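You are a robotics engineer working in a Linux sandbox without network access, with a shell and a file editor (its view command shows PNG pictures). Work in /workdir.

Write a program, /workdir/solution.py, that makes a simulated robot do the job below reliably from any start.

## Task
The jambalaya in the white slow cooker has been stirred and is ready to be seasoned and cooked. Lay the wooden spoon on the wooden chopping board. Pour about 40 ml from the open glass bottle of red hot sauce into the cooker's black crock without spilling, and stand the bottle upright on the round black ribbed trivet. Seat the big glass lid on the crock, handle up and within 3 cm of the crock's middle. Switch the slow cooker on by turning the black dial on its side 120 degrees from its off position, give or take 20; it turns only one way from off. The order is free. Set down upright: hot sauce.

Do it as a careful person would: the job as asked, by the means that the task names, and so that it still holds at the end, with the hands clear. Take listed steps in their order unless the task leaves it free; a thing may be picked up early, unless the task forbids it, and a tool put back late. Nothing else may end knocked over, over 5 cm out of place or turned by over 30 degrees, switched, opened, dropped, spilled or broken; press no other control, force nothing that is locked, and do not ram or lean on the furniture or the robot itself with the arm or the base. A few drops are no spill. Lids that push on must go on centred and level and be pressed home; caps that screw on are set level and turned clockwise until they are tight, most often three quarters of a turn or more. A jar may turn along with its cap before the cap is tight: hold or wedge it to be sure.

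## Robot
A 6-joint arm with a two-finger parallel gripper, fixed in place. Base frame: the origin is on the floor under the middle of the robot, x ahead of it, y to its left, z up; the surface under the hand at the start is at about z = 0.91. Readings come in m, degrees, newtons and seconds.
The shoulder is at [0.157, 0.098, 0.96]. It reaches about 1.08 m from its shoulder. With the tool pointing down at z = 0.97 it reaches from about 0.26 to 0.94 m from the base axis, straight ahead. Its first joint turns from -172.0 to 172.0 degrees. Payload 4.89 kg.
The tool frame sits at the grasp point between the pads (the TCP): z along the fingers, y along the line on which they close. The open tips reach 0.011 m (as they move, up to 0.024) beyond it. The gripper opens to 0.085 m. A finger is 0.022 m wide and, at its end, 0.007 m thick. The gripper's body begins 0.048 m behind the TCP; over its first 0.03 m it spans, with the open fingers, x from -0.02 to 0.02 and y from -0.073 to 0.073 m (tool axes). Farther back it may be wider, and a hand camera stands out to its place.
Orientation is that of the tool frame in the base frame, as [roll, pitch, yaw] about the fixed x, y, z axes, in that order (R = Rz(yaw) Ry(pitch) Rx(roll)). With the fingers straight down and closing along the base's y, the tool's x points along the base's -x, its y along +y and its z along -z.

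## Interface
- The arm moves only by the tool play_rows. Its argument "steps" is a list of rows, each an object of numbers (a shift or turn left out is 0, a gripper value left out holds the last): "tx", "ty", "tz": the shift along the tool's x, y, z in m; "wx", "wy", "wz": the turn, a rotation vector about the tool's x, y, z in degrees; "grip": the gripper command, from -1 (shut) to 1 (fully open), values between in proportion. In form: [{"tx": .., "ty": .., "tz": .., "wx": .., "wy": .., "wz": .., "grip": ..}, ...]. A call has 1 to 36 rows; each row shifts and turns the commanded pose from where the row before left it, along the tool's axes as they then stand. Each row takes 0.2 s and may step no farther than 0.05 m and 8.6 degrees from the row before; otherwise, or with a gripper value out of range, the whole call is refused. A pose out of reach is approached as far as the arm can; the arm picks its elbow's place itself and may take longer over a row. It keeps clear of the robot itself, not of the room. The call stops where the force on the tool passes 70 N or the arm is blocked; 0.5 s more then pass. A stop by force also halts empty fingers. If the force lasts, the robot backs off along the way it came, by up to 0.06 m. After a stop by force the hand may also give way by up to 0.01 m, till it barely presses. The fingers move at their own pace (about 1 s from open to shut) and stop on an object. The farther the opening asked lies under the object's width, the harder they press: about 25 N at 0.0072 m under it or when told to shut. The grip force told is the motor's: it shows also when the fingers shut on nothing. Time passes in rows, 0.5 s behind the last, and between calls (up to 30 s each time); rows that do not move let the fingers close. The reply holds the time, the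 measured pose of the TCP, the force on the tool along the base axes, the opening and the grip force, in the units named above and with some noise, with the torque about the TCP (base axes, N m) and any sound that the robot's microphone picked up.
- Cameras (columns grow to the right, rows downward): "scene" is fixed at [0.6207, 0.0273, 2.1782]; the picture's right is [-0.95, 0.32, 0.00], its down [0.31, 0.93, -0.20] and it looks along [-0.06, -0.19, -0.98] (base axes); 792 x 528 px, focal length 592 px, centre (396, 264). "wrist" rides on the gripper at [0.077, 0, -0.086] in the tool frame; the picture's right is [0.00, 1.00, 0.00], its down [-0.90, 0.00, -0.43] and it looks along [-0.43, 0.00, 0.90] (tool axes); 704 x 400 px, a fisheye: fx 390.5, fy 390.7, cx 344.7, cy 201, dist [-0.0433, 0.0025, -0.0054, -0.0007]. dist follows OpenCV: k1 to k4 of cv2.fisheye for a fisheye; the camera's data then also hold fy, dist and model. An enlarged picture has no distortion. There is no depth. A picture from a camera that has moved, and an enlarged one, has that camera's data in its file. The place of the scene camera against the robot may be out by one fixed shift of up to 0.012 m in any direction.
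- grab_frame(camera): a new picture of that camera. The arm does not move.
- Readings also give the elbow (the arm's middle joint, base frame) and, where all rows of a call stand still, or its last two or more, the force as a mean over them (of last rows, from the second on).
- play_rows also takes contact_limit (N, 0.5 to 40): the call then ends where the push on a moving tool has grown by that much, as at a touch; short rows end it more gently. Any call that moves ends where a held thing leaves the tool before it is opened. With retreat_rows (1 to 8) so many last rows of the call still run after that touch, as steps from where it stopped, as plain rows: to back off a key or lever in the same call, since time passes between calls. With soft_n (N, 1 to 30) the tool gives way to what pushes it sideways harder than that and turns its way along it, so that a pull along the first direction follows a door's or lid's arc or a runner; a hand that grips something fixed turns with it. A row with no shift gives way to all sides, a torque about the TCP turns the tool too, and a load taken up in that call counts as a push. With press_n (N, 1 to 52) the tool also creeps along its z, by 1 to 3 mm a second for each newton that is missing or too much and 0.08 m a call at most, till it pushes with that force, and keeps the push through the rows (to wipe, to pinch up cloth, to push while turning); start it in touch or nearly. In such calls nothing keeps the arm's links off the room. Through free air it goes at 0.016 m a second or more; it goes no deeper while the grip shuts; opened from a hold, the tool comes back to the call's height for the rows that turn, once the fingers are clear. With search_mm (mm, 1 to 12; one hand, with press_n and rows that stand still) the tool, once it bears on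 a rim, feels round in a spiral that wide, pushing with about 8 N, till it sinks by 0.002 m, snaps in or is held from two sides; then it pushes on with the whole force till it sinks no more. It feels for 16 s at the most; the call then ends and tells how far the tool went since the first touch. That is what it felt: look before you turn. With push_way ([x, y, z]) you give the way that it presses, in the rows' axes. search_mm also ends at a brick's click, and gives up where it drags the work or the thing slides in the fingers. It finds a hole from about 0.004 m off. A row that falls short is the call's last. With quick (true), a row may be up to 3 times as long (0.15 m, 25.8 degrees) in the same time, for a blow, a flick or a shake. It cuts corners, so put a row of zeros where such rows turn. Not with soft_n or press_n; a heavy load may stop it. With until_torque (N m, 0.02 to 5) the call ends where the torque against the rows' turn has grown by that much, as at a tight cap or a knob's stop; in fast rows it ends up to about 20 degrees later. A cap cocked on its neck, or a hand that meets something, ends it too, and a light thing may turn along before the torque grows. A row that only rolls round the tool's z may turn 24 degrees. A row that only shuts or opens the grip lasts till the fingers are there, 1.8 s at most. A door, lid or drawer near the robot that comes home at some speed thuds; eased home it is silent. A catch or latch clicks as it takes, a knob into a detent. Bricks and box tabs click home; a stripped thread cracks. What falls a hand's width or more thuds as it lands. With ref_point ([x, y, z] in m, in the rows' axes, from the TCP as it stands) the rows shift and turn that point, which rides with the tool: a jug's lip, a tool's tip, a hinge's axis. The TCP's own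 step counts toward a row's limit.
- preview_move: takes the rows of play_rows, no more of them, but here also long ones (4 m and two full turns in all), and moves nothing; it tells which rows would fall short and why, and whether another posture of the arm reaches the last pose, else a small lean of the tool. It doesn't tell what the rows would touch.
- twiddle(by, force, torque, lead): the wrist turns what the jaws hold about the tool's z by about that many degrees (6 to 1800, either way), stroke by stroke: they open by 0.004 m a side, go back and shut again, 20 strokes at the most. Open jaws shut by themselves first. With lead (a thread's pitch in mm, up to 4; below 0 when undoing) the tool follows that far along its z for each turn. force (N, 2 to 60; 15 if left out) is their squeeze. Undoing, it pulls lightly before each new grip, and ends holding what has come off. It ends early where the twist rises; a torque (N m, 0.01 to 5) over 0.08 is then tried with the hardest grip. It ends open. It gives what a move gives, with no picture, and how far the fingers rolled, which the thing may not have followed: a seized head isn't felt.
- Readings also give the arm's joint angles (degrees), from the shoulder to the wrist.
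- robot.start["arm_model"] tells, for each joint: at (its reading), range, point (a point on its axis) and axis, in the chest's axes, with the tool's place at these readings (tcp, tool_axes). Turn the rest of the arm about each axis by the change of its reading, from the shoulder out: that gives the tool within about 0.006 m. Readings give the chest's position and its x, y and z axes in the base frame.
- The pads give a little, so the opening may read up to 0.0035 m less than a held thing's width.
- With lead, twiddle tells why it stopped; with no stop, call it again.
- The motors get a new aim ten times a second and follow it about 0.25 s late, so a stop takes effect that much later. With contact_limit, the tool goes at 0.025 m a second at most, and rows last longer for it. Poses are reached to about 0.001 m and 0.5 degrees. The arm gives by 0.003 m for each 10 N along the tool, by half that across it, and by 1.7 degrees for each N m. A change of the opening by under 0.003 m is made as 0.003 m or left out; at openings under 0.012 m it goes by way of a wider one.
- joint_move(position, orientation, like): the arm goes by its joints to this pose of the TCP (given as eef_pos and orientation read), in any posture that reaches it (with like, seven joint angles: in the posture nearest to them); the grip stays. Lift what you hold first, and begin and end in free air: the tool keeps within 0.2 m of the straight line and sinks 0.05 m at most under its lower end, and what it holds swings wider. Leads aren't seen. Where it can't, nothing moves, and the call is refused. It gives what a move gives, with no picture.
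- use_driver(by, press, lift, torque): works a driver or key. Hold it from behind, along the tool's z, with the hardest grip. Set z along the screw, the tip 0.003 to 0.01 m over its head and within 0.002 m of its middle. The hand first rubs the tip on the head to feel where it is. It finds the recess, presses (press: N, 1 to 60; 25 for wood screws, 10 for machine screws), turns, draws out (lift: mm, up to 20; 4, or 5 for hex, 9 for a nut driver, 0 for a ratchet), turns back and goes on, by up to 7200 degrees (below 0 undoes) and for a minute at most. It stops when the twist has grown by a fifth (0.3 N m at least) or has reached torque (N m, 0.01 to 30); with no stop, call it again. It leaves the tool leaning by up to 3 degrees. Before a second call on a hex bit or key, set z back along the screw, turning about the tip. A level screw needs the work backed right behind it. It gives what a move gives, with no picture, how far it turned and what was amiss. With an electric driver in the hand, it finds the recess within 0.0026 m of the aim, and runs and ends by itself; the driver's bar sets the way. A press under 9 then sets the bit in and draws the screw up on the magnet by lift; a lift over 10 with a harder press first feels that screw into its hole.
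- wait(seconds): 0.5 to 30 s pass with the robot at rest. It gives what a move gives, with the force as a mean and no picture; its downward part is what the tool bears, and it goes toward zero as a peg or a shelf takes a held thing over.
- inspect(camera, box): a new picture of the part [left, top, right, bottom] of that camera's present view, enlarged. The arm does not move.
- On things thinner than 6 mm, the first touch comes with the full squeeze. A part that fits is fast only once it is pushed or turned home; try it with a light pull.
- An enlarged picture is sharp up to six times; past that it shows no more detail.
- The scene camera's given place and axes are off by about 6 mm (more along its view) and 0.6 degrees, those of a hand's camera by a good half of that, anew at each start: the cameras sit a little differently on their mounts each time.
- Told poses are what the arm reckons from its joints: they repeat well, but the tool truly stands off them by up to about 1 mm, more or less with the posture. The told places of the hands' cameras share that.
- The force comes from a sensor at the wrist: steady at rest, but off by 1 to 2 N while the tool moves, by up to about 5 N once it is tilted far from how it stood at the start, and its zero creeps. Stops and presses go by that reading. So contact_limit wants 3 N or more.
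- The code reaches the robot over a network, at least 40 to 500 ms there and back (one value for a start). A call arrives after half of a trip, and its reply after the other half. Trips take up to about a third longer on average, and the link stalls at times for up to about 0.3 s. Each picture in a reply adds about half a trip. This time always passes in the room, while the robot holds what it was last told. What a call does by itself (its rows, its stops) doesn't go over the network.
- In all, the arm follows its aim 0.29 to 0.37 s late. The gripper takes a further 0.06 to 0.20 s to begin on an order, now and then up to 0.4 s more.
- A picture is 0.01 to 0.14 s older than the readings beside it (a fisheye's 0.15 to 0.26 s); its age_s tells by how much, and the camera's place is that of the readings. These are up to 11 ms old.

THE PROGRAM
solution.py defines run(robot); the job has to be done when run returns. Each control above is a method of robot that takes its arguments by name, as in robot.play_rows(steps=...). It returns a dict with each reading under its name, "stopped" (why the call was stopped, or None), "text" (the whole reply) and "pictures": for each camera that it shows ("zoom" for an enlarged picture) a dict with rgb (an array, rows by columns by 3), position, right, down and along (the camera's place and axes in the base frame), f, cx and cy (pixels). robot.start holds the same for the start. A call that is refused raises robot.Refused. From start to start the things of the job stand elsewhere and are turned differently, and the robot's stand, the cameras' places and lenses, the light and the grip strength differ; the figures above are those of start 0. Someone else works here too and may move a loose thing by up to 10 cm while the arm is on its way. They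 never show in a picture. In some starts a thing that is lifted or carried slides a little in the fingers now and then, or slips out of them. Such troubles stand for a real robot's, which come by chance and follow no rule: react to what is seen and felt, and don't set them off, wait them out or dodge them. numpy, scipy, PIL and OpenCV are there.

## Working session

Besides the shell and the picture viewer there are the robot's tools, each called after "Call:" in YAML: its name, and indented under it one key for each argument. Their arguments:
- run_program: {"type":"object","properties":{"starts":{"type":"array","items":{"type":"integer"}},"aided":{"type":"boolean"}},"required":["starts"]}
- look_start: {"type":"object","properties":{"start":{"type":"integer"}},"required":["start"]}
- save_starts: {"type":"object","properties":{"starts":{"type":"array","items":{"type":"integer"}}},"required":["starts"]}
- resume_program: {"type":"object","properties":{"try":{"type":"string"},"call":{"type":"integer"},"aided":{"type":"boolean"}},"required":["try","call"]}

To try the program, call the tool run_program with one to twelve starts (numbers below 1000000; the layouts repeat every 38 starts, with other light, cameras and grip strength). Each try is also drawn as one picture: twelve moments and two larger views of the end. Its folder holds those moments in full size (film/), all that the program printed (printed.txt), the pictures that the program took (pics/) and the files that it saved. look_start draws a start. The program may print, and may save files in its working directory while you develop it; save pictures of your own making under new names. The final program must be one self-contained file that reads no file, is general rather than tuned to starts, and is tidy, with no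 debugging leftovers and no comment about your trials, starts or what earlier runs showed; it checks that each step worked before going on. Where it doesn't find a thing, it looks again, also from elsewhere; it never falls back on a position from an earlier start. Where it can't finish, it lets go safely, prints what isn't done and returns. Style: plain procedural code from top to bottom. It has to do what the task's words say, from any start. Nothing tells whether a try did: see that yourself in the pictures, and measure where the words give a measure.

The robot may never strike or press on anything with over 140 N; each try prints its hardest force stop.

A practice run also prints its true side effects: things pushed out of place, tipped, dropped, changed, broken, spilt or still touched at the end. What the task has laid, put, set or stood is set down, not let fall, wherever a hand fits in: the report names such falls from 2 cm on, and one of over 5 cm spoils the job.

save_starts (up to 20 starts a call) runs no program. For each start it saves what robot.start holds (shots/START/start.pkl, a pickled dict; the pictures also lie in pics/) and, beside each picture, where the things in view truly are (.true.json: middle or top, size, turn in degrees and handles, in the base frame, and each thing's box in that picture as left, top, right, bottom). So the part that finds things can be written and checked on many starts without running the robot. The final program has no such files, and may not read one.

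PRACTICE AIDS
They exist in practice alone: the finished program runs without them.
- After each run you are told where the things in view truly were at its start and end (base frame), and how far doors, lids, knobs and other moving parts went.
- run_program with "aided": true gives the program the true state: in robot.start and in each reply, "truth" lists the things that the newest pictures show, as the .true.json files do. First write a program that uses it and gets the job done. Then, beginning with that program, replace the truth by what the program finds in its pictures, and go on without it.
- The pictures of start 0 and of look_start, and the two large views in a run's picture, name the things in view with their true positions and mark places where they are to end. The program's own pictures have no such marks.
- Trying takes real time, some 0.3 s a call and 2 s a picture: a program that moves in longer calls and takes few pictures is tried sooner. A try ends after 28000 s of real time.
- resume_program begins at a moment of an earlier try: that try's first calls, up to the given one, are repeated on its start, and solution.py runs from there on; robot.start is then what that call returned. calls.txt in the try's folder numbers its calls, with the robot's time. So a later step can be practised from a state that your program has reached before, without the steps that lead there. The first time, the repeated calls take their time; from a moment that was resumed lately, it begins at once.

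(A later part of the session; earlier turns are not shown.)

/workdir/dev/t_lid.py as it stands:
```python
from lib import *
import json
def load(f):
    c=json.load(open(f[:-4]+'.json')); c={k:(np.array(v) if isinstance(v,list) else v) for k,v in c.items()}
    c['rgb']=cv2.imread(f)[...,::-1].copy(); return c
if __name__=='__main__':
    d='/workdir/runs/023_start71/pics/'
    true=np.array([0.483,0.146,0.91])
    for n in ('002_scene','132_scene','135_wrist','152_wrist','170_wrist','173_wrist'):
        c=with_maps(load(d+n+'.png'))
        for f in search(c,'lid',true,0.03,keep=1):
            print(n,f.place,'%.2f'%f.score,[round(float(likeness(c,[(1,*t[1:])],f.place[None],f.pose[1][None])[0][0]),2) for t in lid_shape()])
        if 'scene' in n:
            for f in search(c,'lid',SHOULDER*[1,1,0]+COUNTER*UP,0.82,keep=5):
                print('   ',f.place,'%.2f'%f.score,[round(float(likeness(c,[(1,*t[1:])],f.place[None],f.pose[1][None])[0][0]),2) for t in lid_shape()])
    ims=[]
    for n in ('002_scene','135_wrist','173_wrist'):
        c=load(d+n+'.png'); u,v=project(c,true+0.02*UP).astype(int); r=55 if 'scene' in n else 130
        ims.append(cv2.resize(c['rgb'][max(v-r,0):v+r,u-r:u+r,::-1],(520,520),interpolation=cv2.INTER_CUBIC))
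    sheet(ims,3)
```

View /workdir/runs/031_start40/film.png

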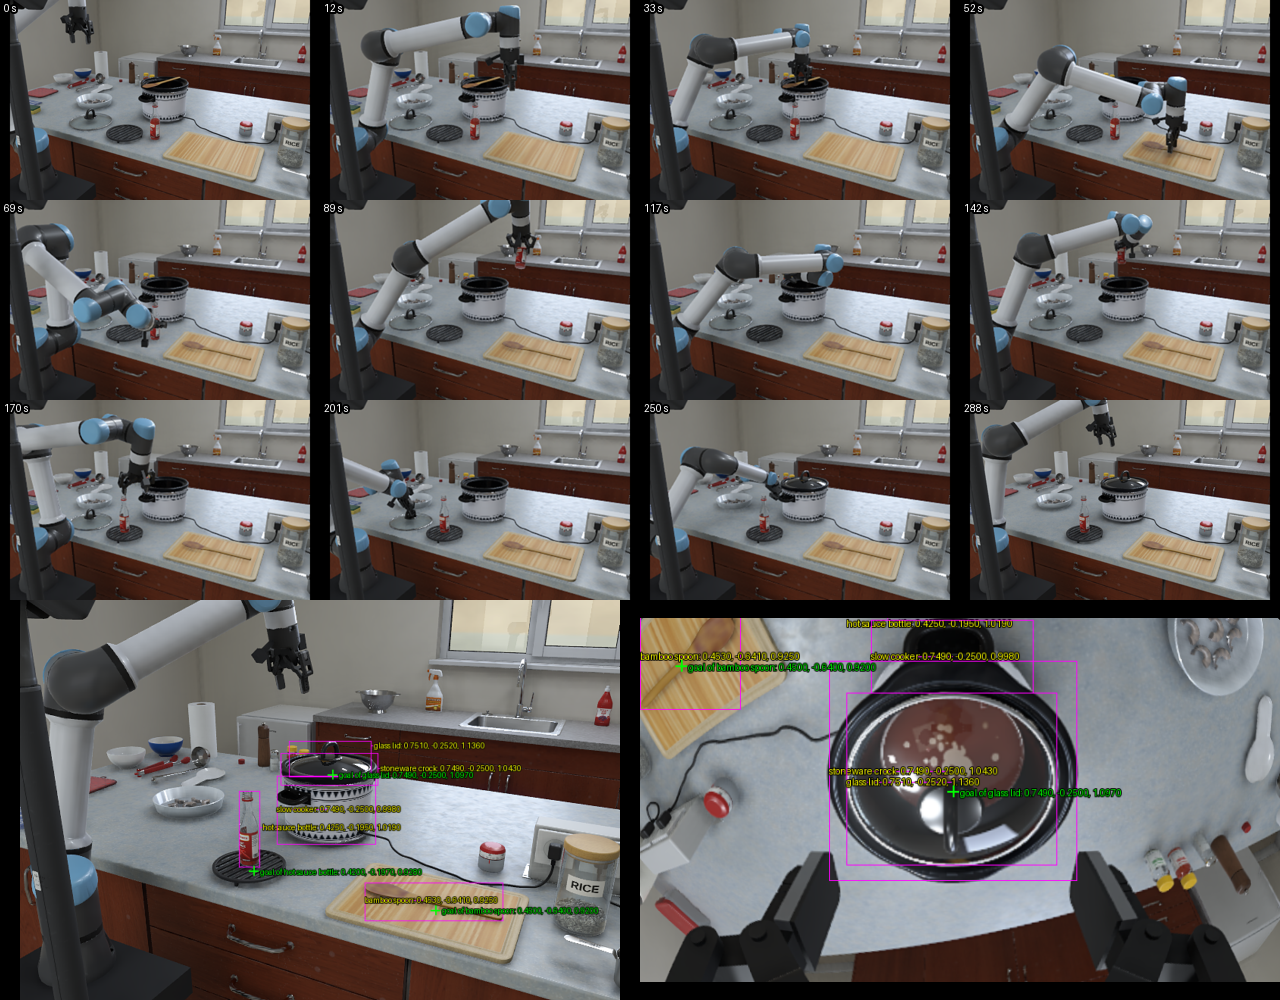

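```bash
cd /workdir; cat dev/t_amount.py | head -80; ls runs/031_start40 runs/031_start40/film; ls runs/031_start40/pics | head -80
```

```text
from lib import *
from t_lid import load
# run x0 y0 x1 y1 ...
ims=[]; A=sys.argv[1:]
for d,*p in [A[i:i+5] for i in range(0,len(A),5)]:
    p=np.array(p,float); files=sorted(glob.glob(f'/workdir/runs/{d}/pics/*.png')); z=[i for i,f in enumerate(files) if 'zoom' in f]
    pair=[]
    for fs,pl,pick in ((files[:z[0]],np.array([*p[:2],0.91]),-1),(files[z[-1]+1:],np.array([*p[2:],0.928]),0)):
        cs=[c for c in (load(f) for f in fs if 'wrist' in f) if apart(pl,c['position'])<0.2 and abs(c['position'][2]-pl[2]-0.08)<0.05]
        if not cs: pair.append(np.zeros((400,140,3),np.uint8)); continue
        c=cs[pick]; a=angle_of(c['position']-pl)
        H,An=np.mgrid[0.115:0.035:-0.0002,-70:70:1.0]
        uv=project(c,pl+H[...,None]*UP+np.interp(H,[0.1,0.133],[0.0205,0.0085])[...,None]*heading(a+An)).astype(np.float32)
        pair.append(cv2.remap(c['rgb'][...,::-1].copy(),uv[...,0],uv[...,1],cv2.INTER_CUBIC)[:400])
    im=np.hstack(pair)
    for h in range(40,115,5):
        y=int((115-h)*5); cv2.line(im,(132,y),(148,y),(255,255,0),1)
        if h%10==0: cv2.putText(im,str(h),(148,y+3),0,0.35,(255,255,0),1)
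    ims.append(label(im,d))
sheet(ims,6)
runs/031_start40:
calls.txt
film
film.png
pics
printed.txt
solution.py

runs/031_start40/film:
00_0s.png
01_12s.png
02_33s.png
03_52s.png
04_69s.png
05_89s.png
06_117s.png
07_142s.png
08_170s.png
09_201s.png
10_250s.png
11_288s.png
000_scene.json
000_scene.png
000_wrist.json
000_wrist.png
002_scene.json
002_scene.png
006_wrist.json
006_wrist.png
010_wrist.json
010_wrist.png
013_wrist.json
013_wrist.png
017_wrist.json
017_wrist.png
022_wrist.json
022_wrist.png
026_wrist.json
026_wrist.png
043_wrist.json
043_wrist.png
047_wrist.json
047_wrist.png
050_wrist.json
050_wrist.png
055_wrist.json
055_wrist.png
058_wrist.json
058_wrist.png
068_wrist.json
068_wrist.png
075_zoom.json
075_zoom.png
080_zoom.json
080_zoom.png
087_zoom.json
087_zoom.png
095_zoom.json
095_zoom.png
101_wrist.json
101_wrist.png
103_wrist.json
103_wrist.png
108_wrist.json
108_wrist.png
115_wrist.json
115_wrist.png
118_wrist.json
118_wrist.png
122_wrist.json
122_wrist.png
125_wrist.json
125_wrist.png
130_wrist.json
130_wrist.png
133_wrist.json
133_wrist.png
144_wrist.json
144_wrist.png
151_wrist.json
151_wrist.png
154_wrist.json
154_wrist.png
157_wrist.json
157_wrist.png
161_wrist.json
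161_wrist.png
187_wrist.json
187_wrist.png
```

Call:
run_program:
  starts: [38,39,46,47,48,49,59,62]

```text
start 38: the program ran to its end; ended at 328 s after 155 calls; force stops 0; side effects: none; picture: runs/032_start38/film.png
truly, at the start (base frame, m): bamboo spoon middle [0.73, -0.2, 1.113], turned 165.0 degrees; chopping board top [0.45, -0.59, 0.92], turned -93.0 degrees; hot sauce bottle middle [0.335, -0.331, 1.001], turned 172.0 degrees; stoneware crock middle [0.75, -0.2, 1.043], turned 161.0 degrees; trivet top [0.397, -0.107, 0.928], turned 66.0 degrees; glass lid middle [0.394, 0.212, 0.949], turned 87.0 degrees; crock rim top [0.75, -0.2, 1.097], turned -90.0 degrees; heat dial middle [0.793, -0.074, 0.978], turned to 0.0 degrees (shut 0.0, open 180.0); trivet middle [0.397, -0.107, 0.919], turned 66.0 degrees
truly, at the end (base frame, m): bamboo spoon middle [0.457, -0.577, 0.925], turned 91.0 degrees; chopping board top [0.45, -0.59, 0.92], turned -93.0 degrees; hot sauce bottle middle [0.4, -0.104, 1.019], turned 179.0 degrees; stoneware crock middle [0.749, -0.2, 1.043], turned 161.0 degrees; glass lid middle [0.751, -0.2, 1.136], turned -16.0 degrees; crock rim top [0.749, -0.2, 1.097], turned -90.0 degrees; heat dial middle [0.792, -0.073, 0.978], turned to 119.9 degrees (shut 0.0, open 180.0); slow cooker middle [0.749, -0.2, 0.998], turned 161.0 degrees
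truly, parts that move: heat dial turns from 0 (shut) to 180 (open) degrees: 0 at the start, 0 to 124.2 on the way, 119.9 at the end; kitchen timer's dial turns from 0 (shut) to 355 (open) degrees: 0 at the start, 0 to 0 on the way, 0 at the end; top island drawer unit drawer slides from 0 (shut) to 475 (open) mm: 0 at the start, 0 to 0 on the way, 0 at the end; second island drawer unit drawer slides from 0 (shut) to 475 (open) mm: 0 at the start, 0 to 0 on the way, 0 at the end
Done. 37 ml were poured.

start 39: the program ran to its end; ended at 347 s after 161 calls; force stops 0; side effects: none; picture: runs/032_start39/film.png
truly, at the start (base frame, m): bamboo spoon middle [0.73, -0.25, 1.113], turned 165.0 degrees; chopping board top [0.45, -0.64, 0.92], turned -93.0 degrees; hot sauce bottle middle [0.445, -0.39, 1.001], turned 111.0 degrees; stoneware crock middle [0.75, -0.25, 1.043], turned 161.0 degrees; trivet top [0.401, -0.196, 0.928], turned 7.0 degrees; glass lid middle [0.391, 0.131, 0.949], turned 176.0 degrees; crock rim top [0.75, -0.25, 1.097], turned -90.0 degrees; heat dial middle [0.793, -0.124, 0.978], turned to 0.0 degrees (shut 0.0, open 180.0); trivet middle [0.401, -0.196, 0.919], turned 7.0 degrees; slow cooker middle [0.75, -0.25, 0.998], turned 161.0 degrees
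truly, at the end (base frame, m): bamboo spoon middle [0.453, -0.641, 0.925], turned 90.0 degrees; chopping board top [0.45, -0.64, 0.92], turned -93.0 degrees; hot sauce bottle middle [0.397, -0.194, 1.019], turned 127.0 degrees; stoneware crock middle [0.75, -0.25, 1.043], turned 161.0 degrees; trivet top [0.401, -0.196, 0.928], turned 7.0 degrees; glass lid middle [0.748, -0.25, 1.136], turned 160.0 degrees; crock rim top [0.75, -0.25, 1.097], turned -90.0 degrees; heat dial middle [0.794, -0.124, 0.978], turned to 120.3 degrees (shut 0.0, open 180.0); slow cooker middle [0.75, -0.25, 0.998], turned 161.0 degrees
truly, parts that move: heat dial turns from 0 (shut) to 180 (open) degrees: 0 at the start, 0 to 122.3 on the way, 120.3 at the end; kitchen timer's dial turns from 0 (shut) to 355 (open) degrees: 0 at the start, 0 to 0 on the way, 0 at the end; top island drawer unit drawer slides from 0 (shut) to 475 (open) mm: 0 at the start, 0 to 0 on the way, 0 at the end; second island drawer unit drawer slides from 0 (shut) to 475 (open) mm: 0 at the start, 0 to 0 on the way, 0 at the end
Done. 43 ml were poured.

start 46: the program ran to its end; ended at 304 s after 156 calls; force stops 0; side effects: none; picture: runs/032_start46/film.png
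truly, at the start (base frame, m): bamboo spoon middle [0.73, -0.25, 1.113], turned 165.0 degrees; chopping board top [0.45, -0.64, 0.92], turned -93.0 degrees; hot sauce bottle middle [0.378, -0.363, 1.001], turned 149.0 degrees; stoneware crock middle [0.75, -0.25, 1.043], turned 161.0 degrees; trivet top [0.384, -0.219, 0.928], turned 177.0 degrees; glass lid middle [0.414, 0.082, 0.949], turned -8.0 degrees; crock rim top [0.75, -0.25, 1.097], turned -90.0 degrees; heat dial middle [0.793, -0.124, 0.978], turned to 0.0 degrees (shut 0.0, open 180.0)
truly, at the end (base frame, m): bamboo spoon middle [0.453, -0.634, 0.925], turned 90.0 degrees; chopping board top [0.45, -0.64, 0.92], turned -93.0 degrees; hot sauce bottle middle [0.383, -0.222, 1.019], turned 140.0 degrees; stoneware crock middle [0.75, -0.25, 1.043], turned 161.0 degrees; trivet top [0.384, -0.219, 0.928], turned 177.0 degrees; glass lid middle [0.749, -0.251, 1.136], turned -20.0 degrees; crock rim top [0.75, -0.25, 1.097], turned -90.0 degrees; slow cooker middle [0.75, -0.25, 0.998], turned 161.0 degrees
truly, parts that move: heat dial turns from 0 (shut) to 180 (open) degrees: 0 at the start, 0 to 121.4 on the way, 120.9 at the end; kitchen timer's dial turns from 0 (shut) to 355 (open) degrees: 0 at the start, 0 to 0 on the way, 0 at the end; top island drawer unit drawer slides from 0 (shut) to 475 (open) mm: 0 at the start, 0 to 0 on the way, 0 at the end; second island drawer unit drawer slides from 0 (shut) to 475 (open) mm: 0 at the start, 0 to 0 on the way, 0 at the end
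Done. 38 ml were poured.

start 47: the program ran to its end; ended at 316 s after 161 calls; force stops 0; side effects: none; picture: runs/032_start47/film.png
truly, at the start (base frame, m): bamboo spoon middle [0.73, -0.25, 1.113], turned 165.0 degrees; chopping board top [0.45, -0.64, 0.92], turned -93.0 degrees; hot sauce bottle middle [0.417, -0.399, 1.001], turned 84.0 degrees; stoneware crock middle [0.75, -0.25, 1.043], turned 161.0 degrees; trivet top [0.426, -0.239, 0.928], turned -93.0 degrees; glass lid middle [0.438, 0.18, 0.949], turned 165.0 degrees; crock rim top [0.75, -0.25, 1.097], turned -90.0 degrees; heat dial middle [0.793, -0.124, 0.978], turned to 0.0 degrees (shut 0.0, open 180.0); trivet middle [0.426, -0.239, 0.919], turned -93.0 degrees
truly, at the end (base frame, m): bamboo spoon middle [0.453, -0.644, 0.925], turned 90.0 degrees; chopping board top [0.45, -0.64, 0.92], turned -93.0 degrees; hot sauce bottle middle [0.432, -0.233, 1.019], turned 102.0 degrees; stoneware crock middle [0.749, -0.25, 1.043], turned 161.0 degrees; glass lid middle [0.75, -0.249, 1.136], turned 160.0 degrees; crock rim top [0.749, -0.25, 1.097], turned -90.0 degrees; slow cooker middle [0.749, -0.25, 0.998], turned 161.0 degrees
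truly, parts that move: heat dial turns from 0 (shut) to 180 (open) degrees: 0 at the start, 0 to 120.1 on the way, 120.1 at the end; kitchen timer's dial turns from 0 (shut) to 355 (open) degrees: 0 at the start, 0 to 0 on the way, 0 at the end; top island drawer unit drawer slides from 0 (shut) to 475 (open) mm: 0 at the start, 0 to 0 on the way, 0 at the end; second island drawer unit drawer slides from 0 (shut) to 475 (open) mm: 0 at the start, 0 to 0 on the way, 0 at the end
Done. 41 ml were poured.

start 48: the program ran to its end; ended at 311 s after 161 calls; force stops 0; side effects: none; picture: runs/032_start48/film.png
truly, at the start (base frame, m): bamboo spoon middle [0.73, -0.3, 1.113], turned 165.0 degrees; chopping board top [0.45, -0.69, 0.92], turned -93.0 degrees; hot sauce bottle middle [0.342, -0.439, 1.001], turned -128.0 degrees; stoneware crock middle [0.75, -0.3, 1.043], turned 161.0 degrees; trivet top [0.45, -0.26, 0.928], turned -90.0 degrees; glass lid middle [0.433, 0.195, 0.949], turned 163.0 degrees; crock rim top [0.75, -0.3, 1.097], turned -90.0 degrees; heat dial middle [0.793, -0.174, 0.978], turned to 0.0 degrees (shut 0.0, open 180.0); trivet middle [0.45, -0.26, 0.919], turned -90.0 degrees
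truly, at the end (base frame, m): bamboo spoon middle [0.441, -0.692, 0.925], turned 90.0 degrees; chopping board top [0.45, -0.69, 0.92], turned -93.0 degrees; hot sauce bottle middle [0.453, -0.257, 1.019], turned -138.0 degrees; stoneware crock middle [0.75, -0.3, 1.043], turned 161.0 degrees; trivet top [0.45, -0.26, 0.928], turned -90.0 degrees; glass lid middle [0.75, -0.3, 1.136], turned 157.0 degrees; crock rim top [0.75, -0.3, 1.097], turned -90.0 degrees; heat dial middle [0.793, -0.174, 0.978], turned to 120.7 degrees (shut 0.0, open 180.0); slow cooker middle [0.75, -0.3, 0.998], turned 161.0 degrees; trivet middle [0.45, -0.26, 0.919], turned -90.0 degrees
truly, parts that move: heat dial turns from 0 (shut) to 180 (open) degrees: 0 at the start, 0 to 120.9 on the way, 120.7 at the end; kitchen timer's dial turns from 0 (shut) to 355 (open) degrees: 0 at the start, 0 to 0 on the way, 0 at the end; top island drawer unit drawer slides from 0 (shut) to 475 (open) mm: 0 at the start, 0 to 0 on the way, 0 at the end; second island drawer unit drawer slides from 0 (shut) to 475 (open) mm: 0 at the start, 0 to 0 on the way, 0 at the end
Done. 37 ml were poured.

start 49: the program ran to its end; ended at 338 s after 169 calls; force stops 0; side effects: none; picture: runs/032_start49/film.png
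truly, at the start (base frame, m): bamboo spoon middle [0.73, -0.25, 1.113], turned 165.0 degrees; chopping board top [0.45, -0.64, 0.92], turned -93.0 degrees; hot sauce bottle middle [0.456, -0.381, 1.001], turned -61.0 degrees; stoneware crock middle [0.75, -0.25, 1.043], turned 161.0 degrees; trivet top [0.408, -0.2, 0.928], turned 88.0 degrees; glass lid middle [0.409, 0.15, 0.949], turned -24.0 degrees; crock rim top [0.75, -0.25, 1.097], turned -90.0 degrees; heat dial middle [0.794, -0.124, 0.978], turned to 0.0 degrees (shut 0.0, open 180.0); trivet middle [0.408, -0.2, 0.919], turned 88.0 degrees
truly, at the end (base frame, m): bamboo spoon middle [0.449, -0.626, 0.925], turned 90.0 degrees; chopping board top [0.45, -0.64, 0.92], turned -93.0 degrees; hot sauce bottle middle [0.406, -0.2, 1.019], turned -45.0 degrees; stoneware crock middle [0.749, -0.249, 1.043], turned 162.0 degrees; trivet top [0.408, -0.2, 0.928], turned 88.0 degrees; glass lid middle [0.75, -0.249, 1.136], turned -19.0 degrees; crock rim top [0.749, -0.249, 1.097], turned -89.0 degrees; slow cooker middle [0.749, -0.249, 0.998], turned 162.0 degrees
truly, parts that move: heat dial turns from 0 (shut) to 180 (open) degrees: 0 at the start, 0 to 119 on the way, 119 at the end; top island drawer unit drawer slides from 0 (shut) to 475 (open) mm: 0 at the start, 0 to 0 on the way, 0 at the end; kitchen timer's dial turns from 0 (shut) to 355 (open) degrees: 0 at the start, 0 to 0 on the way, 0 at the end; second island drawer unit drawer slides from 0 (shut) to 475 (open) mm: 0 at the start, 0 to 0 on the way, 0 at the end
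Done. 37 ml were poured.

start 59: the program ran to its end; ended at 330 s after 169 calls; force stops 0; side effects: none; picture: runs/032_start59/film.png
truly, at the start (base frame, m): bamboo spoon middle [0.73, -0.25, 1.113], turned 165.0 degrees; chopping board top [0.45, -0.64, 0.92], turned -93.0 degrees; hot sauce bottle middle [0.454, -0.393, 1.001], turned -158.0 degrees; stoneware crock middle [0.75, -0.25, 1.043], turned 161.0 degrees; trivet top [0.418, -0.244, 0.928], turned 8.0 degrees; glass lid middle [0.409, 0.157, 0.949], turned -79.0 degrees; crock rim top [0.75, -0.25, 1.097], turned -90.0 degrees; heat dial middle [0.794, -0.124, 0.978], turned to 0.0 degrees (shut 0.0, open 180.0)
truly, at the end (base frame, m): bamboo spoon middle [0.454, -0.631, 0.925], turned 90.0 degrees; chopping board top [0.45, -0.64, 0.92], turned -93.0 degrees; hot sauce bottle middle [0.418, -0.242, 1.019], turned -147.0 degrees; stoneware crock middle [0.75, -0.25, 1.043], turned 161.0 degrees; trivet top [0.418, -0.244, 0.928], turned 8.0 degrees; glass lid middle [0.751, -0.25, 1.136], turned 160.0 degrees; crock rim top [0.75, -0.25, 1.097], turned -90.0 degrees; heat dial middle [0.794, -0.124, 0.978], turned to 120.4 degrees (shut 0.0, open 180.0); slow cooker middle [0.75, -0.25, 0.998], turned 161.0 degrees
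truly, parts that move: heat dial turns from 0 (shut) to 180 (open) degrees: 0 at the start, 0 to 122.2 on the way, 120.4 at the end; kitchen timer's dial turns from 0 (shut) to 355 (open) degrees: 0 at the start, 0 to 0 on the way, 0 at the end; top island drawer unit drawer slides from 0 (shut) to 475 (open) mm: 0 at the start, 0 to 0 on the way, 0 at the end; second island drawer unit drawer slides from 0 (shut) to 475 (open) mm: 0 at the start, 0 to 0 on the way, 0 at the end
the lid is no longer where it was
Done. 39 ml were poured.

start 62: the program ran to its end; ended at 300 s after 154 calls; force stops 0; side effects: none; picture: runs/032_start62/film.png
truly, at the start (base frame, m): bamboo spoon middle [0.78, -0.25, 1.113], turned 165.0 degrees; chopping board top [0.5, -0.64, 0.92], turned -93.0 degrees; hot sauce bottle middle [0.44, -0.389, 1.001], turned 42.0 degrees; stoneware crock middle [0.8, -0.25, 1.043], turned 161.0 degrees; trivet top [0.451, -0.057, 0.928], turned -108.0 degrees; glass lid middle [0.482, 0.194, 0.949], turned -93.0 degrees; crock rim top [0.8, -0.25, 1.097], turned -90.0 degrees; heat dial middle [0.843, -0.124, 0.978], turned to 0.0 degrees (shut 0.0, open 180.0); trivet middle [0.451, -0.057, 0.919], turned -108.0 degrees
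truly, at the end (base frame, m): bamboo spoon middle [0.506, -0.641, 0.925], turned 90.0 degrees; chopping board top [0.5, -0.64, 0.92], turned -93.0 degrees; hot sauce bottle middle [0.458, -0.047, 1.019], turned 80.0 degrees; stoneware crock middle [0.8, -0.25, 1.043], turned 161.0 degrees; trivet top [0.451, -0.057, 0.928], turned -108.0 degrees; glass lid middle [0.801, -0.249, 1.136], turned 161.0 degrees; crock rim top [0.8, -0.25, 1.097], turned -90.0 degrees; slow cooker middle [0.8, -0.25, 0.998], turned 161.0 degrees
truly, parts that move: heat dial turns from 0 (shut) to 180 (open) degrees: 0 at the start, 0 to 124.8 on the way, 119.8 at the end; kitchen timer's dial turns from 0 (shut) to 355 (open) degrees: 0 at the start, 0 to 0 on the way, 0 at the end; top island drawer unit drawer slides from 0 (shut) to 475 (open) mm: 0 at the start, 0 to 0 on the way, 0 at the end; second island drawer unit drawer slides from 0 (shut) to 475 (open) mm: 0 at the start, 0 to 0 on the way, 0 at the end
Done. 39 ml were poured.
```

```bash
cd /workdir/dev && python t_amount.py 032_start59 0.454 -0.393 0.418 -0.242 032_start62 0.44 -0.389 0.458 -0.047 032_start38 0.335 -0.331 0.4 -0.104 032_start48 0.342 -0.439 0.453 -0.257 032_start49 0.456 -0.381 0.406 -0.2 031_start40 0.458 -0.345 0.425 -0.195 031_start42 0.492 -0.385 0.497 -0.215 031_start44 0.537 -0.453 0.447 -0.243 031_start45 0.484 -0.504 0.428 -0.271 031_start43 0.402 -0.42 0.434 -0.217
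```

```text
(no output)
```

View /workdir/view/a.png

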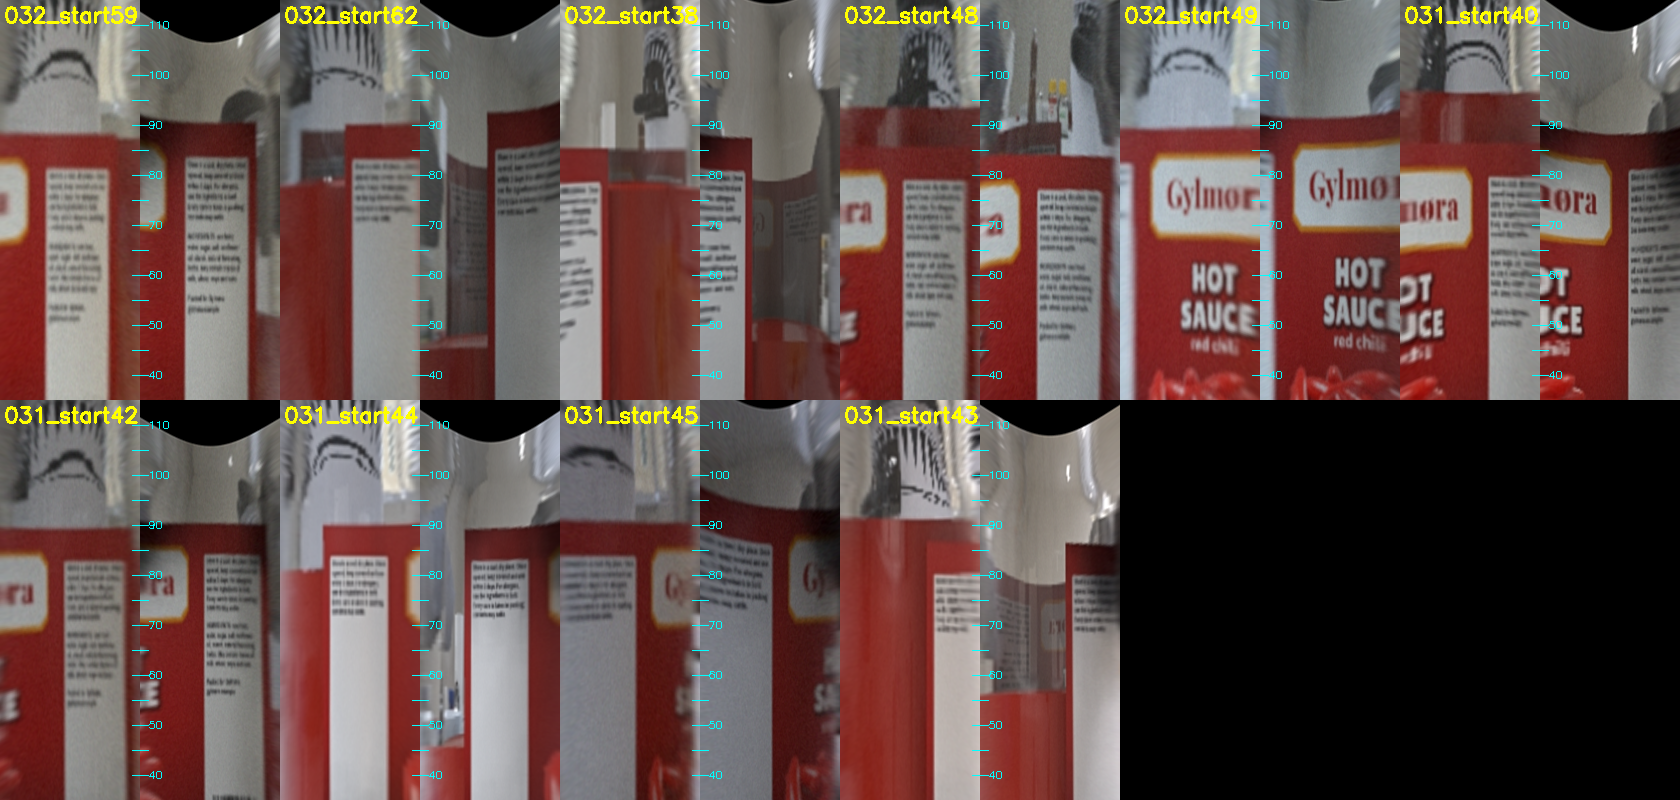

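Call:
run_program:
  starts: [52,53,54,55,56,57,60,61,65]

```text
start 52: the program ran to its end; ended at 481 s after 248 calls; force stops 0; side effects: none; picture: runs/033_start52/film.png
truly, at the start (base frame, m): bamboo spoon middle [0.78, -0.25, 1.113], turned 165.0 degrees; chopping board top [0.5, -0.64, 0.92], turned -93.0 degrees; hot sauce bottle middle [0.393, -0.387, 1.001], turned 59.0 degrees; stoneware crock middle [0.8, -0.25, 1.043], turned 161.0 degrees; trivet top [0.5, -0.21, 0.928], turned -90.0 degrees; glass lid middle [0.466, 0.109, 0.949], turned 91.0 degrees; crock rim top [0.8, -0.25, 1.097], turned -90.0 degrees; heat dial middle [0.843, -0.124, 0.978], turned to 0.0 degrees (shut 0.0, open 180.0); trivet middle [0.5, -0.21, 0.919], turned -90.0 degrees
truly, at the end (base frame, m): bamboo spoon middle [0.503, -0.643, 0.925], turned 90.0 degrees; chopping board top [0.5, -0.64, 0.92], turned -93.0 degrees; hot sauce bottle middle [0.501, -0.205, 1.019], turned 74.0 degrees; stoneware crock middle [0.801, -0.25, 1.043], turned 161.0 degrees; glass lid middle [0.801, -0.25, 1.136], turned -19.0 degrees; crock rim top [0.801, -0.25, 1.097], turned -90.0 degrees; heat dial middle [0.845, -0.124, 0.978], turned to 119.9 degrees (shut 0.0, open 180.0); slow cooker middle [0.801, -0.25, 0.998], turned 160.0 degrees; trivet middle [0.5, -0.21, 0.919], turned -90.0 degrees
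truly, parts that move: heat dial turns from 0 (shut) to 180 (open) degrees: 0 at the start, 0 to 124.7 on the way, 119.9 at the end; kitchen timer's dial turns from 0 (shut) to 355 (open) degrees: 0 at the start, 0 to 0 on the way, 0 at the end; top island drawer unit drawer slides from 0 (shut) to 475 (open) mm: 0 at the start, 0 to 0 on the way, 0 at the end; second island drawer unit drawer slides from 0 (shut) to 475 (open) mm: 0 at the start, 0 to 0 on the way, 0 at the end
the controller broke the call off; the robot may have moved
the controller broke the call off; the robot may have moved
Done. 40 ml were poured.

start 53: the program ran to its end; ended at 525 s after 266 calls; force stops 0; side effects: none; picture: runs/033_start53/film.png
truly, at the start (base frame, m): bamboo spoon middle [0.78, -0.2, 1.113], turned 165.0 degrees; chopping board top [0.5, -0.59, 0.92], turned -93.0 degrees; hot sauce bottle middle [0.485, -0.354, 1.001], turned -106.0 degrees; stoneware crock middle [0.8, -0.2, 1.043], turned 161.0 degrees; trivet top [0.479, -0.121, 0.928], turned -92.0 degrees; glass lid middle [0.455, 0.218, 0.949], turned -9.0 degrees; crock rim top [0.8, -0.2, 1.097], turned -90.0 degrees; heat dial middle [0.843, -0.074, 0.978], turned to 0.0 degrees (shut 0.0, open 180.0)
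truly, at the end (base frame, m): bamboo spoon middle [0.492, -0.595, 0.925], turned 90.0 degrees; chopping board top [0.5, -0.59, 0.92], turned -93.0 degrees; hot sauce bottle middle [0.483, -0.116, 1.019], turned -81.0 degrees; stoneware crock middle [0.8, -0.2, 1.043], turned 161.0 degrees; trivet top [0.479, -0.121, 0.928], turned -92.0 degrees; glass lid middle [0.8, -0.198, 1.136], turned -15.0 degrees; crock rim top [0.8, -0.2, 1.097], turned -90.0 degrees; heat dial middle [0.843, -0.074, 0.978], turned to 120.2 degrees (shut 0.0, open 180.0); slow cooker middle [0.8, -0.2, 0.998], turned 161.0 degrees
truly, parts that move: heat dial turns from 0 (shut) to 180 (open) degrees: 0 at the start, 0 to 122.6 on the way, 120.2 at the end; top island drawer unit drawer slides from 0 (shut) to 475 (open) mm: 0 at the start, 0 to 0 on the way, 0 at the end; kitchen timer's dial turns from 0 (shut) to 355 (open) degrees: 0 at the start, 0 to 0 on the way, 0 at the end; second island drawer unit drawer slides from 0 (shut) to 475 (open) mm: 0 at the start, 0 to 0 on the way, 0 at the end
the controller broke the call off; the robot may have moved
the controller broke the call off; the robot may have moved
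Done. 43 ml were poured.

start 54: the program ran to its end; ended at 377 s after 197 calls; force stops 0; side effects: none; picture: runs/033_start54/film.png
truly, at the start (base frame, m): bamboo spoon middle [0.73, -0.15, 1.113], turned 165.0 degrees; chopping board top [0.45, -0.54, 0.92], turned -93.0 degrees; hot sauce bottle middle [0.428, -0.242, 1.001], turned 66.0 degrees; stoneware crock middle [0.75, -0.15, 1.043], turned 161.0 degrees; trivet top [0.377, -0.068, 0.928], turned 4.0 degrees; glass lid middle [0.45, 0.19, 0.949], turned 8.0 degrees; crock rim top [0.75, -0.15, 1.097], turned -90.0 degrees; heat dial middle [0.794, -0.024, 0.978], turned to 0.0 degrees (shut 0.0, open 180.0)
truly, at the end (base frame, m): bamboo spoon middle [0.451, -0.545, 0.925], turned 90.0 degrees; chopping board top [0.45, -0.54, 0.92], turned -93.0 degrees; hot sauce bottle middle [0.381, -0.065, 1.019], turned 88.0 degrees; stoneware crock middle [0.75, -0.15, 1.043], turned 161.0 degrees; trivet top [0.377, -0.068, 0.928], turned 4.0 degrees; glass lid middle [0.749, -0.15, 1.136], turned -12.0 degrees; crock rim top [0.75, -0.15, 1.097], turned -90.0 degrees; heat dial middle [0.794, -0.024, 0.978], turned to 120.0 degrees (shut 0.0, open 180.0); slow cooker middle [0.75, -0.15, 0.998], turned 161.0 degrees
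truly, parts that move: heat dial turns from 0 (shut) to 180 (open) degrees: 0 at the start, 0 to 121.4 on the way, 120 at the end; kitchen timer's dial turns from 0 (shut) to 355 (open) degrees: 0 at the start, 0 to 0 on the way, 0 at the end; top island drawer unit drawer slides from 0 (shut) to 475 (open) mm: 0 at the start, 0 to 0 on the way, 0 at the end; second island drawer unit drawer slides from 0 (shut) to 475 (open) mm: 0 at the start, 0 to 0 on the way, 0 at the end
the controller broke the call off; the robot may have moved
Done. 40 ml were poured.

start 55: the program ran to its end; ended at 281 s after 150 calls; force stops 0; side effects: none; picture: runs/033_start55/film.png
truly, at the start (base frame, m): bamboo spoon middle [0.73, -0.2, 1.113], turned 165.0 degrees; chopping board top [0.45, -0.59, 0.92], turned -93.0 degrees; hot sauce bottle middle [0.32, -0.287, 1.001], turned -177.0 degrees; stoneware crock middle [0.75, -0.2, 1.043], turned 161.0 degrees; trivet top [0.391, -0.097, 0.928], turned 45.0 degrees; glass lid middle [0.43, 0.194, 0.949], turned 84.0 degrees; crock rim top [0.75, -0.2, 1.097], turned -90.0 degrees; heat dial middle [0.793, -0.074, 0.978], turned to 0.0 degrees (shut 0.0, open 180.0)
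truly, at the end (base frame, m): bamboo spoon middle [0.454, -0.58, 0.925], turned 89.0 degrees; chopping board top [0.45, -0.59, 0.92], turned -93.0 degrees; hot sauce bottle middle [0.391, -0.094, 1.019], turned -175.0 degrees; stoneware crock middle [0.75, -0.2, 1.043], turned 161.0 degrees; trivet top [0.391, -0.097, 0.928], turned 45.0 degrees; glass lid middle [0.749, -0.2, 1.136], turned -17.0 degrees; crock rim top [0.75, -0.2, 1.097], turned -90.0 degrees; heat dial middle [0.794, -0.074, 0.978], turned to 119.9 degrees (shut 0.0, open 180.0); slow cooker middle [0.75, -0.2, 0.998], turned 161.0 degrees
truly, parts that move: heat dial turns from 0 (shut) to 180 (open) degrees: 0 at the start, 0 to 120 on the way, 119.9 at the end; kitchen timer's dial turns from 0 (shut) to 355 (open) degrees: 0 at the start, 0 to 0 on the way, 0 at the end; top island drawer unit drawer slides from 0 (shut) to 475 (open) mm: 0 at the start, 0 to 0 on the way, 0 at the end; second island drawer unit drawer slides from 0 (shut) to 475 (open) mm: 0 at the start, 0 to 0 on the way, 0 at the end
Done. 38 ml were poured.

start 56: the program ran to its end; ended at 426 s after 218 calls; force stops 0; side effects: none; picture: runs/033_start56/film.png
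truly, at the start (base frame, m): bamboo spoon middle [0.73, -0.25, 1.113], turned 165.0 degrees; chopping board top [0.45, -0.64, 0.92], turned -93.0 degrees; hot sauce bottle middle [0.366, -0.352, 1.001], turned -145.0 degrees; stoneware crock middle [0.75, -0.25, 1.043], turned 161.0 degrees; trivet top [0.41, -0.188, 0.928], turned -73.0 degrees; glass lid middle [0.415, 0.12, 0.949], turned -30.0 degrees; crock rim top [0.75, -0.25, 1.097], turned -90.0 degrees; heat dial middle [0.793, -0.124, 0.978], turned to 0.0 degrees (shut 0.0, open 180.0); trivet middle [0.41, -0.188, 0.919], turned -73.0 degrees
truly, at the end (base frame, m): bamboo spoon middle [0.453, -0.643, 0.925], turned 90.0 degrees; chopping board top [0.45, -0.64, 0.92], turned -93.0 degrees; hot sauce bottle middle [0.414, -0.185, 1.019], turned -134.0 degrees; stoneware crock middle [0.75, -0.25, 1.043], turned 161.0 degrees; trivet top [0.41, -0.188, 0.928], turned -73.0 degrees; glass lid middle [0.75, -0.251, 1.136], turned -20.0 degrees; crock rim top [0.75, -0.25, 1.097], turned -90.0 degrees; heat dial middle [0.794, -0.124, 0.978], turned to 121.0 degrees (shut 0.0, open 180.0); slow cooker middle [0.75, -0.25, 0.998], turned 161.0 degrees
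truly, parts that move: heat dial turns from 0 (shut) to 180 (open) degrees: 0 at the start, 0 to 121 on the way, 121 at the end; kitchen timer's dial turns from 0 (shut) to 355 (open) degrees: 0 at the start, 0 to 0 on the way, 0 at the end; top island drawer unit drawer slides from 0 (shut) to 475 (open) mm: 0 at the start, 0 to 0 on the way, 0 at the end; second island drawer unit drawer slides from 0 (shut) to 475 (open) mm: 0 at the start, 0 to 0 on the way, 0 at the end
the controller broke the call off; the robot may have moved
the lid slipped
Done. 39 ml were poured.

start 57: the program ran to its end; ended at 849 s after 385 calls; force stops 0; side effects: none; picture: runs/033_start57/film.png
truly, at the start (base frame, m): bamboo spoon middle [0.73, -0.15, 1.113], turned 165.0 degrees; chopping board top [0.45, -0.54, 0.92], turned -93.0 degrees; hot sauce bottle middle [0.49, -0.293, 1.001], turned -20.0 degrees; stoneware crock middle [0.75, -0.15, 1.043], turned 161.0 degrees; trivet top [0.393, -0.117, 0.928], turned -44.0 degrees; glass lid middle [0.412, 0.321, 0.949], turned 149.0 degrees; crock rim top [0.75, -0.15, 1.097], turned -90.0 degrees; heat dial middle [0.794, -0.024, 0.978], turned to 0.0 degrees (shut 0.0, open 180.0)
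truly, at the end (base frame, m): bamboo spoon middle [0.454, -0.544, 0.925], turned 90.0 degrees; chopping board top [0.45, -0.54, 0.92], turned -93.0 degrees; hot sauce bottle middle [0.394, -0.117, 1.019], turned -5.0 degrees; stoneware crock middle [0.75, -0.15, 1.043], turned 161.0 degrees; trivet top [0.393, -0.117, 0.928], turned -44.0 degrees; glass lid middle [0.75, -0.151, 1.136], turned -13.0 degrees; crock rim top [0.75, -0.15, 1.097], turned -90.0 degrees; heat dial middle [0.794, -0.024, 0.978], turned to 119.7 degrees (shut 0.0, open 180.0); slow cooker middle [0.75, -0.15, 0.998], turned 161.0 degrees
truly, parts that move: heat dial turns from 0 (shut) to 180 (open) degrees: 0 at the start, 0 to 119.7 on the way, 119.7 at the end; kitchen timer's dial turns from 0 (shut) to 355 (open) degrees: 0 at the start, 0 to 0 on the way, 0 at the end; top island drawer unit drawer slides from 0 (shut) to 475 (open) mm: 0 at the start, 0 to 0 on the way, 0 at the end; second island drawer unit drawer slides from 0 (shut) to 475 (open) mm: 0 at the start, 0 to 0 on the way, 0 at the end
the bottle has slid too far in the fingers
the bottle has slid too far in the fingers
the controller broke the call off; the robot may have moved
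the controller broke the call off; the robot may have moved
the bottle has slid too far in the fingers
the bottle slipped
the lid slipped
Done. 42 ml were poured.

start 60: the program ran to its end; ended at 633 s after 316 calls; force stops 0; side effects: none; picture: runs/033_start60/film.png
truly, at the start (base frame, m): bamboo spoon middle [0.658, 0.375, 1.113], turned -150.0 degrees; chopping board top [0.735, -0.099, 0.92], turned -48.0 degrees; hot sauce bottle middle [0.547, 0.067, 1.001], turned -175.0 degrees; stoneware crock middle [0.672, 0.389, 1.043], turned -154.0 degrees; trivet top [0.32, 0.239, 0.928], turned 78.0 degrees; glass lid middle [0.112, 0.474, 0.949], turned -179.0 degrees; crock rim top [0.672, 0.389, 1.097], turned -45.0 degrees; heat dial middle [0.613, 0.509, 0.978], turned to 0.0 degrees (shut 0.0, open 180.0); trivet middle [0.32, 0.239, 0.919], turned 78.0 degrees
truly, at the end (base frame, m): bamboo spoon middle [0.739, -0.098, 0.925], turned 135.0 degrees; chopping board top [0.735, -0.099, 0.92], turned -48.0 degrees; hot sauce bottle middle [0.314, 0.247, 1.019], turned -151.0 degrees; stoneware crock middle [0.672, 0.389, 1.043], turned -154.0 degrees; trivet top [0.32, 0.239, 0.928], turned 78.0 degrees; glass lid middle [0.673, 0.389, 1.136], turned -148.0 degrees; crock rim top [0.672, 0.389, 1.097], turned -45.0 degrees; heat dial middle [0.613, 0.509, 0.978], turned to 120.6 degrees (shut 0.0, open 180.0); slow cooker middle [0.672, 0.389, 0.998], turned -154.0 degrees
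truly, parts that move: heat dial turns from 0 (shut) to 180 (open) degrees: 0 at the start, 0 to 121.7 on the way, 120.6 at the end; kitchen timer's dial turns from 0 (shut) to 355 (open) degrees: 0 at the start, 0 to 0 on the way, 0 at the end; top island drawer unit drawer slides from 0 (shut) to 475 (open) mm: 0 at the start, 0 to 0 on the way, 0 at the end; second island drawer unit drawer slides from 0 (shut) to 475 (open) mm: 0 at the start, 0 to 0 on the way, 0 at the end
the controller broke the call off; the robot may have moved
the controller broke the call off; the robot may have moved
Done. 40 ml were poured.

start 61: the program ran to its end; ended at 449 s after 230 calls; force stops 0; side effects: none; picture: runs/033_start61/film.png
truly, at the start (base frame, m): bamboo spoon middle [0.73, -0.25, 1.113], turned 165.0 degrees; chopping board top [0.45, -0.64, 0.92], turned -93.0 degrees; hot sauce bottle middle [0.372, -0.388, 1.001], turned -30.0 degrees; stoneware crock middle [0.75, -0.25, 1.043], turned 161.0 degrees; trivet top [0.39, -0.189, 0.928], turned 94.0 degrees; glass lid middle [0.407, 0.089, 0.949], turned -93.0 degrees; crock rim top [0.75, -0.25, 1.097], turned -90.0 degrees; heat dial middle [0.793, -0.124, 0.978], turned to 0.0 degrees (shut 0.0, open 180.0); trivet middle [0.39, -0.189, 0.919], turned 94.0 degrees
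truly, at the end (base frame, m): bamboo spoon middle [0.447, -0.638, 0.925], turned 90.0 degrees; chopping board top [0.45, -0.64, 0.92], turned -93.0 degrees; hot sauce bottle middle [0.394, -0.175, 1.019], turned -13.0 degrees; stoneware crock middle [0.75, -0.25, 1.043], turned 161.0 degrees; trivet top [0.39, -0.189, 0.928], turned 94.0 degrees; glass lid middle [0.752, -0.249, 1.136], turned 160.0 degrees; crock rim top [0.75, -0.25, 1.097], turned -90.0 degrees; heat dial middle [0.794, -0.124, 0.978], turned to 120.9 degrees (shut 0.0, open 180.0); slow cooker middle [0.75, -0.25, 0.998], turned 161.0 degrees
truly, parts that move: heat dial turns from 0 (shut) to 180 (open) degrees: 0 at the start, 0 to 121.3 on the way, 120.9 at the end; kitchen timer's dial turns from 0 (shut) to 355 (open) degrees: 0 at the start, 0 to 0 on the way, 0 at the end; top island drawer unit drawer slides from 0 (shut) to 475 (open) mm: 0 at the start, 0 to 0 on the way, 0 at the end; second island drawer unit drawer slides from 0 (shut) to 475 (open) mm: 0 at the start, 0 to 0 on the way, 0 at the end
the controller broke the call off; the robot may have moved
the controller broke the call off; the robot may have moved
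Done. 38 ml were poured.

start 65: the program ran to its end; ended at 542 s after 272 calls; force stops 0; side effects: none; picture: runs/033_start65/film.png
truly, at the start (base frame, m): bamboo spoon middle [0.73, -0.3, 1.113], turned 165.0 degrees; chopping board top [0.45, -0.69, 0.92], turned -93.0 degrees; hot sauce bottle middle [0.426, -0.433, 1.001], turned -128.0 degrees; stoneware crock middle [0.75, -0.3, 1.043], turned 161.0 degrees; trivet top [0.407, -0.263, 0.928], turned -78.0 degrees; glass lid middle [0.416, 0.22, 0.949], turned 91.0 degrees; crock rim top [0.75, -0.3, 1.097], turned -90.0 degrees; heat dial middle [0.793, -0.174, 0.978], turned to 0.0 degrees (shut 0.0, open 180.0)
truly, at the end (base frame, m): bamboo spoon middle [0.444, -0.692, 0.925], turned 91.0 degrees; chopping board top [0.45, -0.69, 0.92], turned -93.0 degrees; hot sauce bottle middle [0.407, -0.255, 1.019], turned -113.0 degrees; stoneware crock middle [0.75, -0.3, 1.043], turned 161.0 degrees; trivet top [0.407, -0.263, 0.928], turned -78.0 degrees; glass lid middle [0.748, -0.299, 1.136], turned -23.0 degrees; crock rim top [0.75, -0.3, 1.097], turned -90.0 degrees; heat dial middle [0.792, -0.173, 0.978], turned to 119.0 degrees (shut 0.0, open 180.0); slow cooker middle [0.75, -0.3, 0.998], turned 161.0 degrees
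truly, parts that move: heat dial turns from 0 (shut) to 180 (open) degrees: 0 at the start, 0 to 119 on the way, 119 at the end; kitchen timer's dial turns from 0 (shut) to 355 (open) degrees: 0 at the start, 0 to 0 on the way, 0 at the end; top island drawer unit drawer slides from 0 (shut) to 475 (open) mm: 0 at the start, 0 to 0 on the way, 0 at the end; second island drawer unit drawer slides from 0 (shut) to 475 (open) mm: 0 at the start, 0 to 0 on the way, 0 at the end
the controller broke the call off; the robot may have moved
the controller broke the call off; the robot may have moved
Done. 38 ml were poured.
```

```bash
cd /workdir; head -5 runs/033_start52/calls.txt | cut -c1-250; for s in 52 53 54 56 57 60 61 65; do echo "== $s"; grep -n -i -E "broke|refus" runs/033_start$s/calls.txt | cut -c1-260; done; grep -l -r "broke" runs/*/printed.txt
```

```text
1 1.1 s wait
2 1.2 s grab_frame
3 6.2 s play_rows
4 7.3 s wait
5 7.4 s grab_frame
== 52
== 53
== 54
== 56
== 57
== 60
== 61
== 65
runs/033_start52/printed.txt
runs/033_start53/printed.txt
runs/033_start54/printed.txt
runs/033_start56/printed.txt
runs/033_start57/printed.txt
runs/033_start60/printed.txt
runs/033_start61/printed.txt
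runs/033_start65/printed.txt
```

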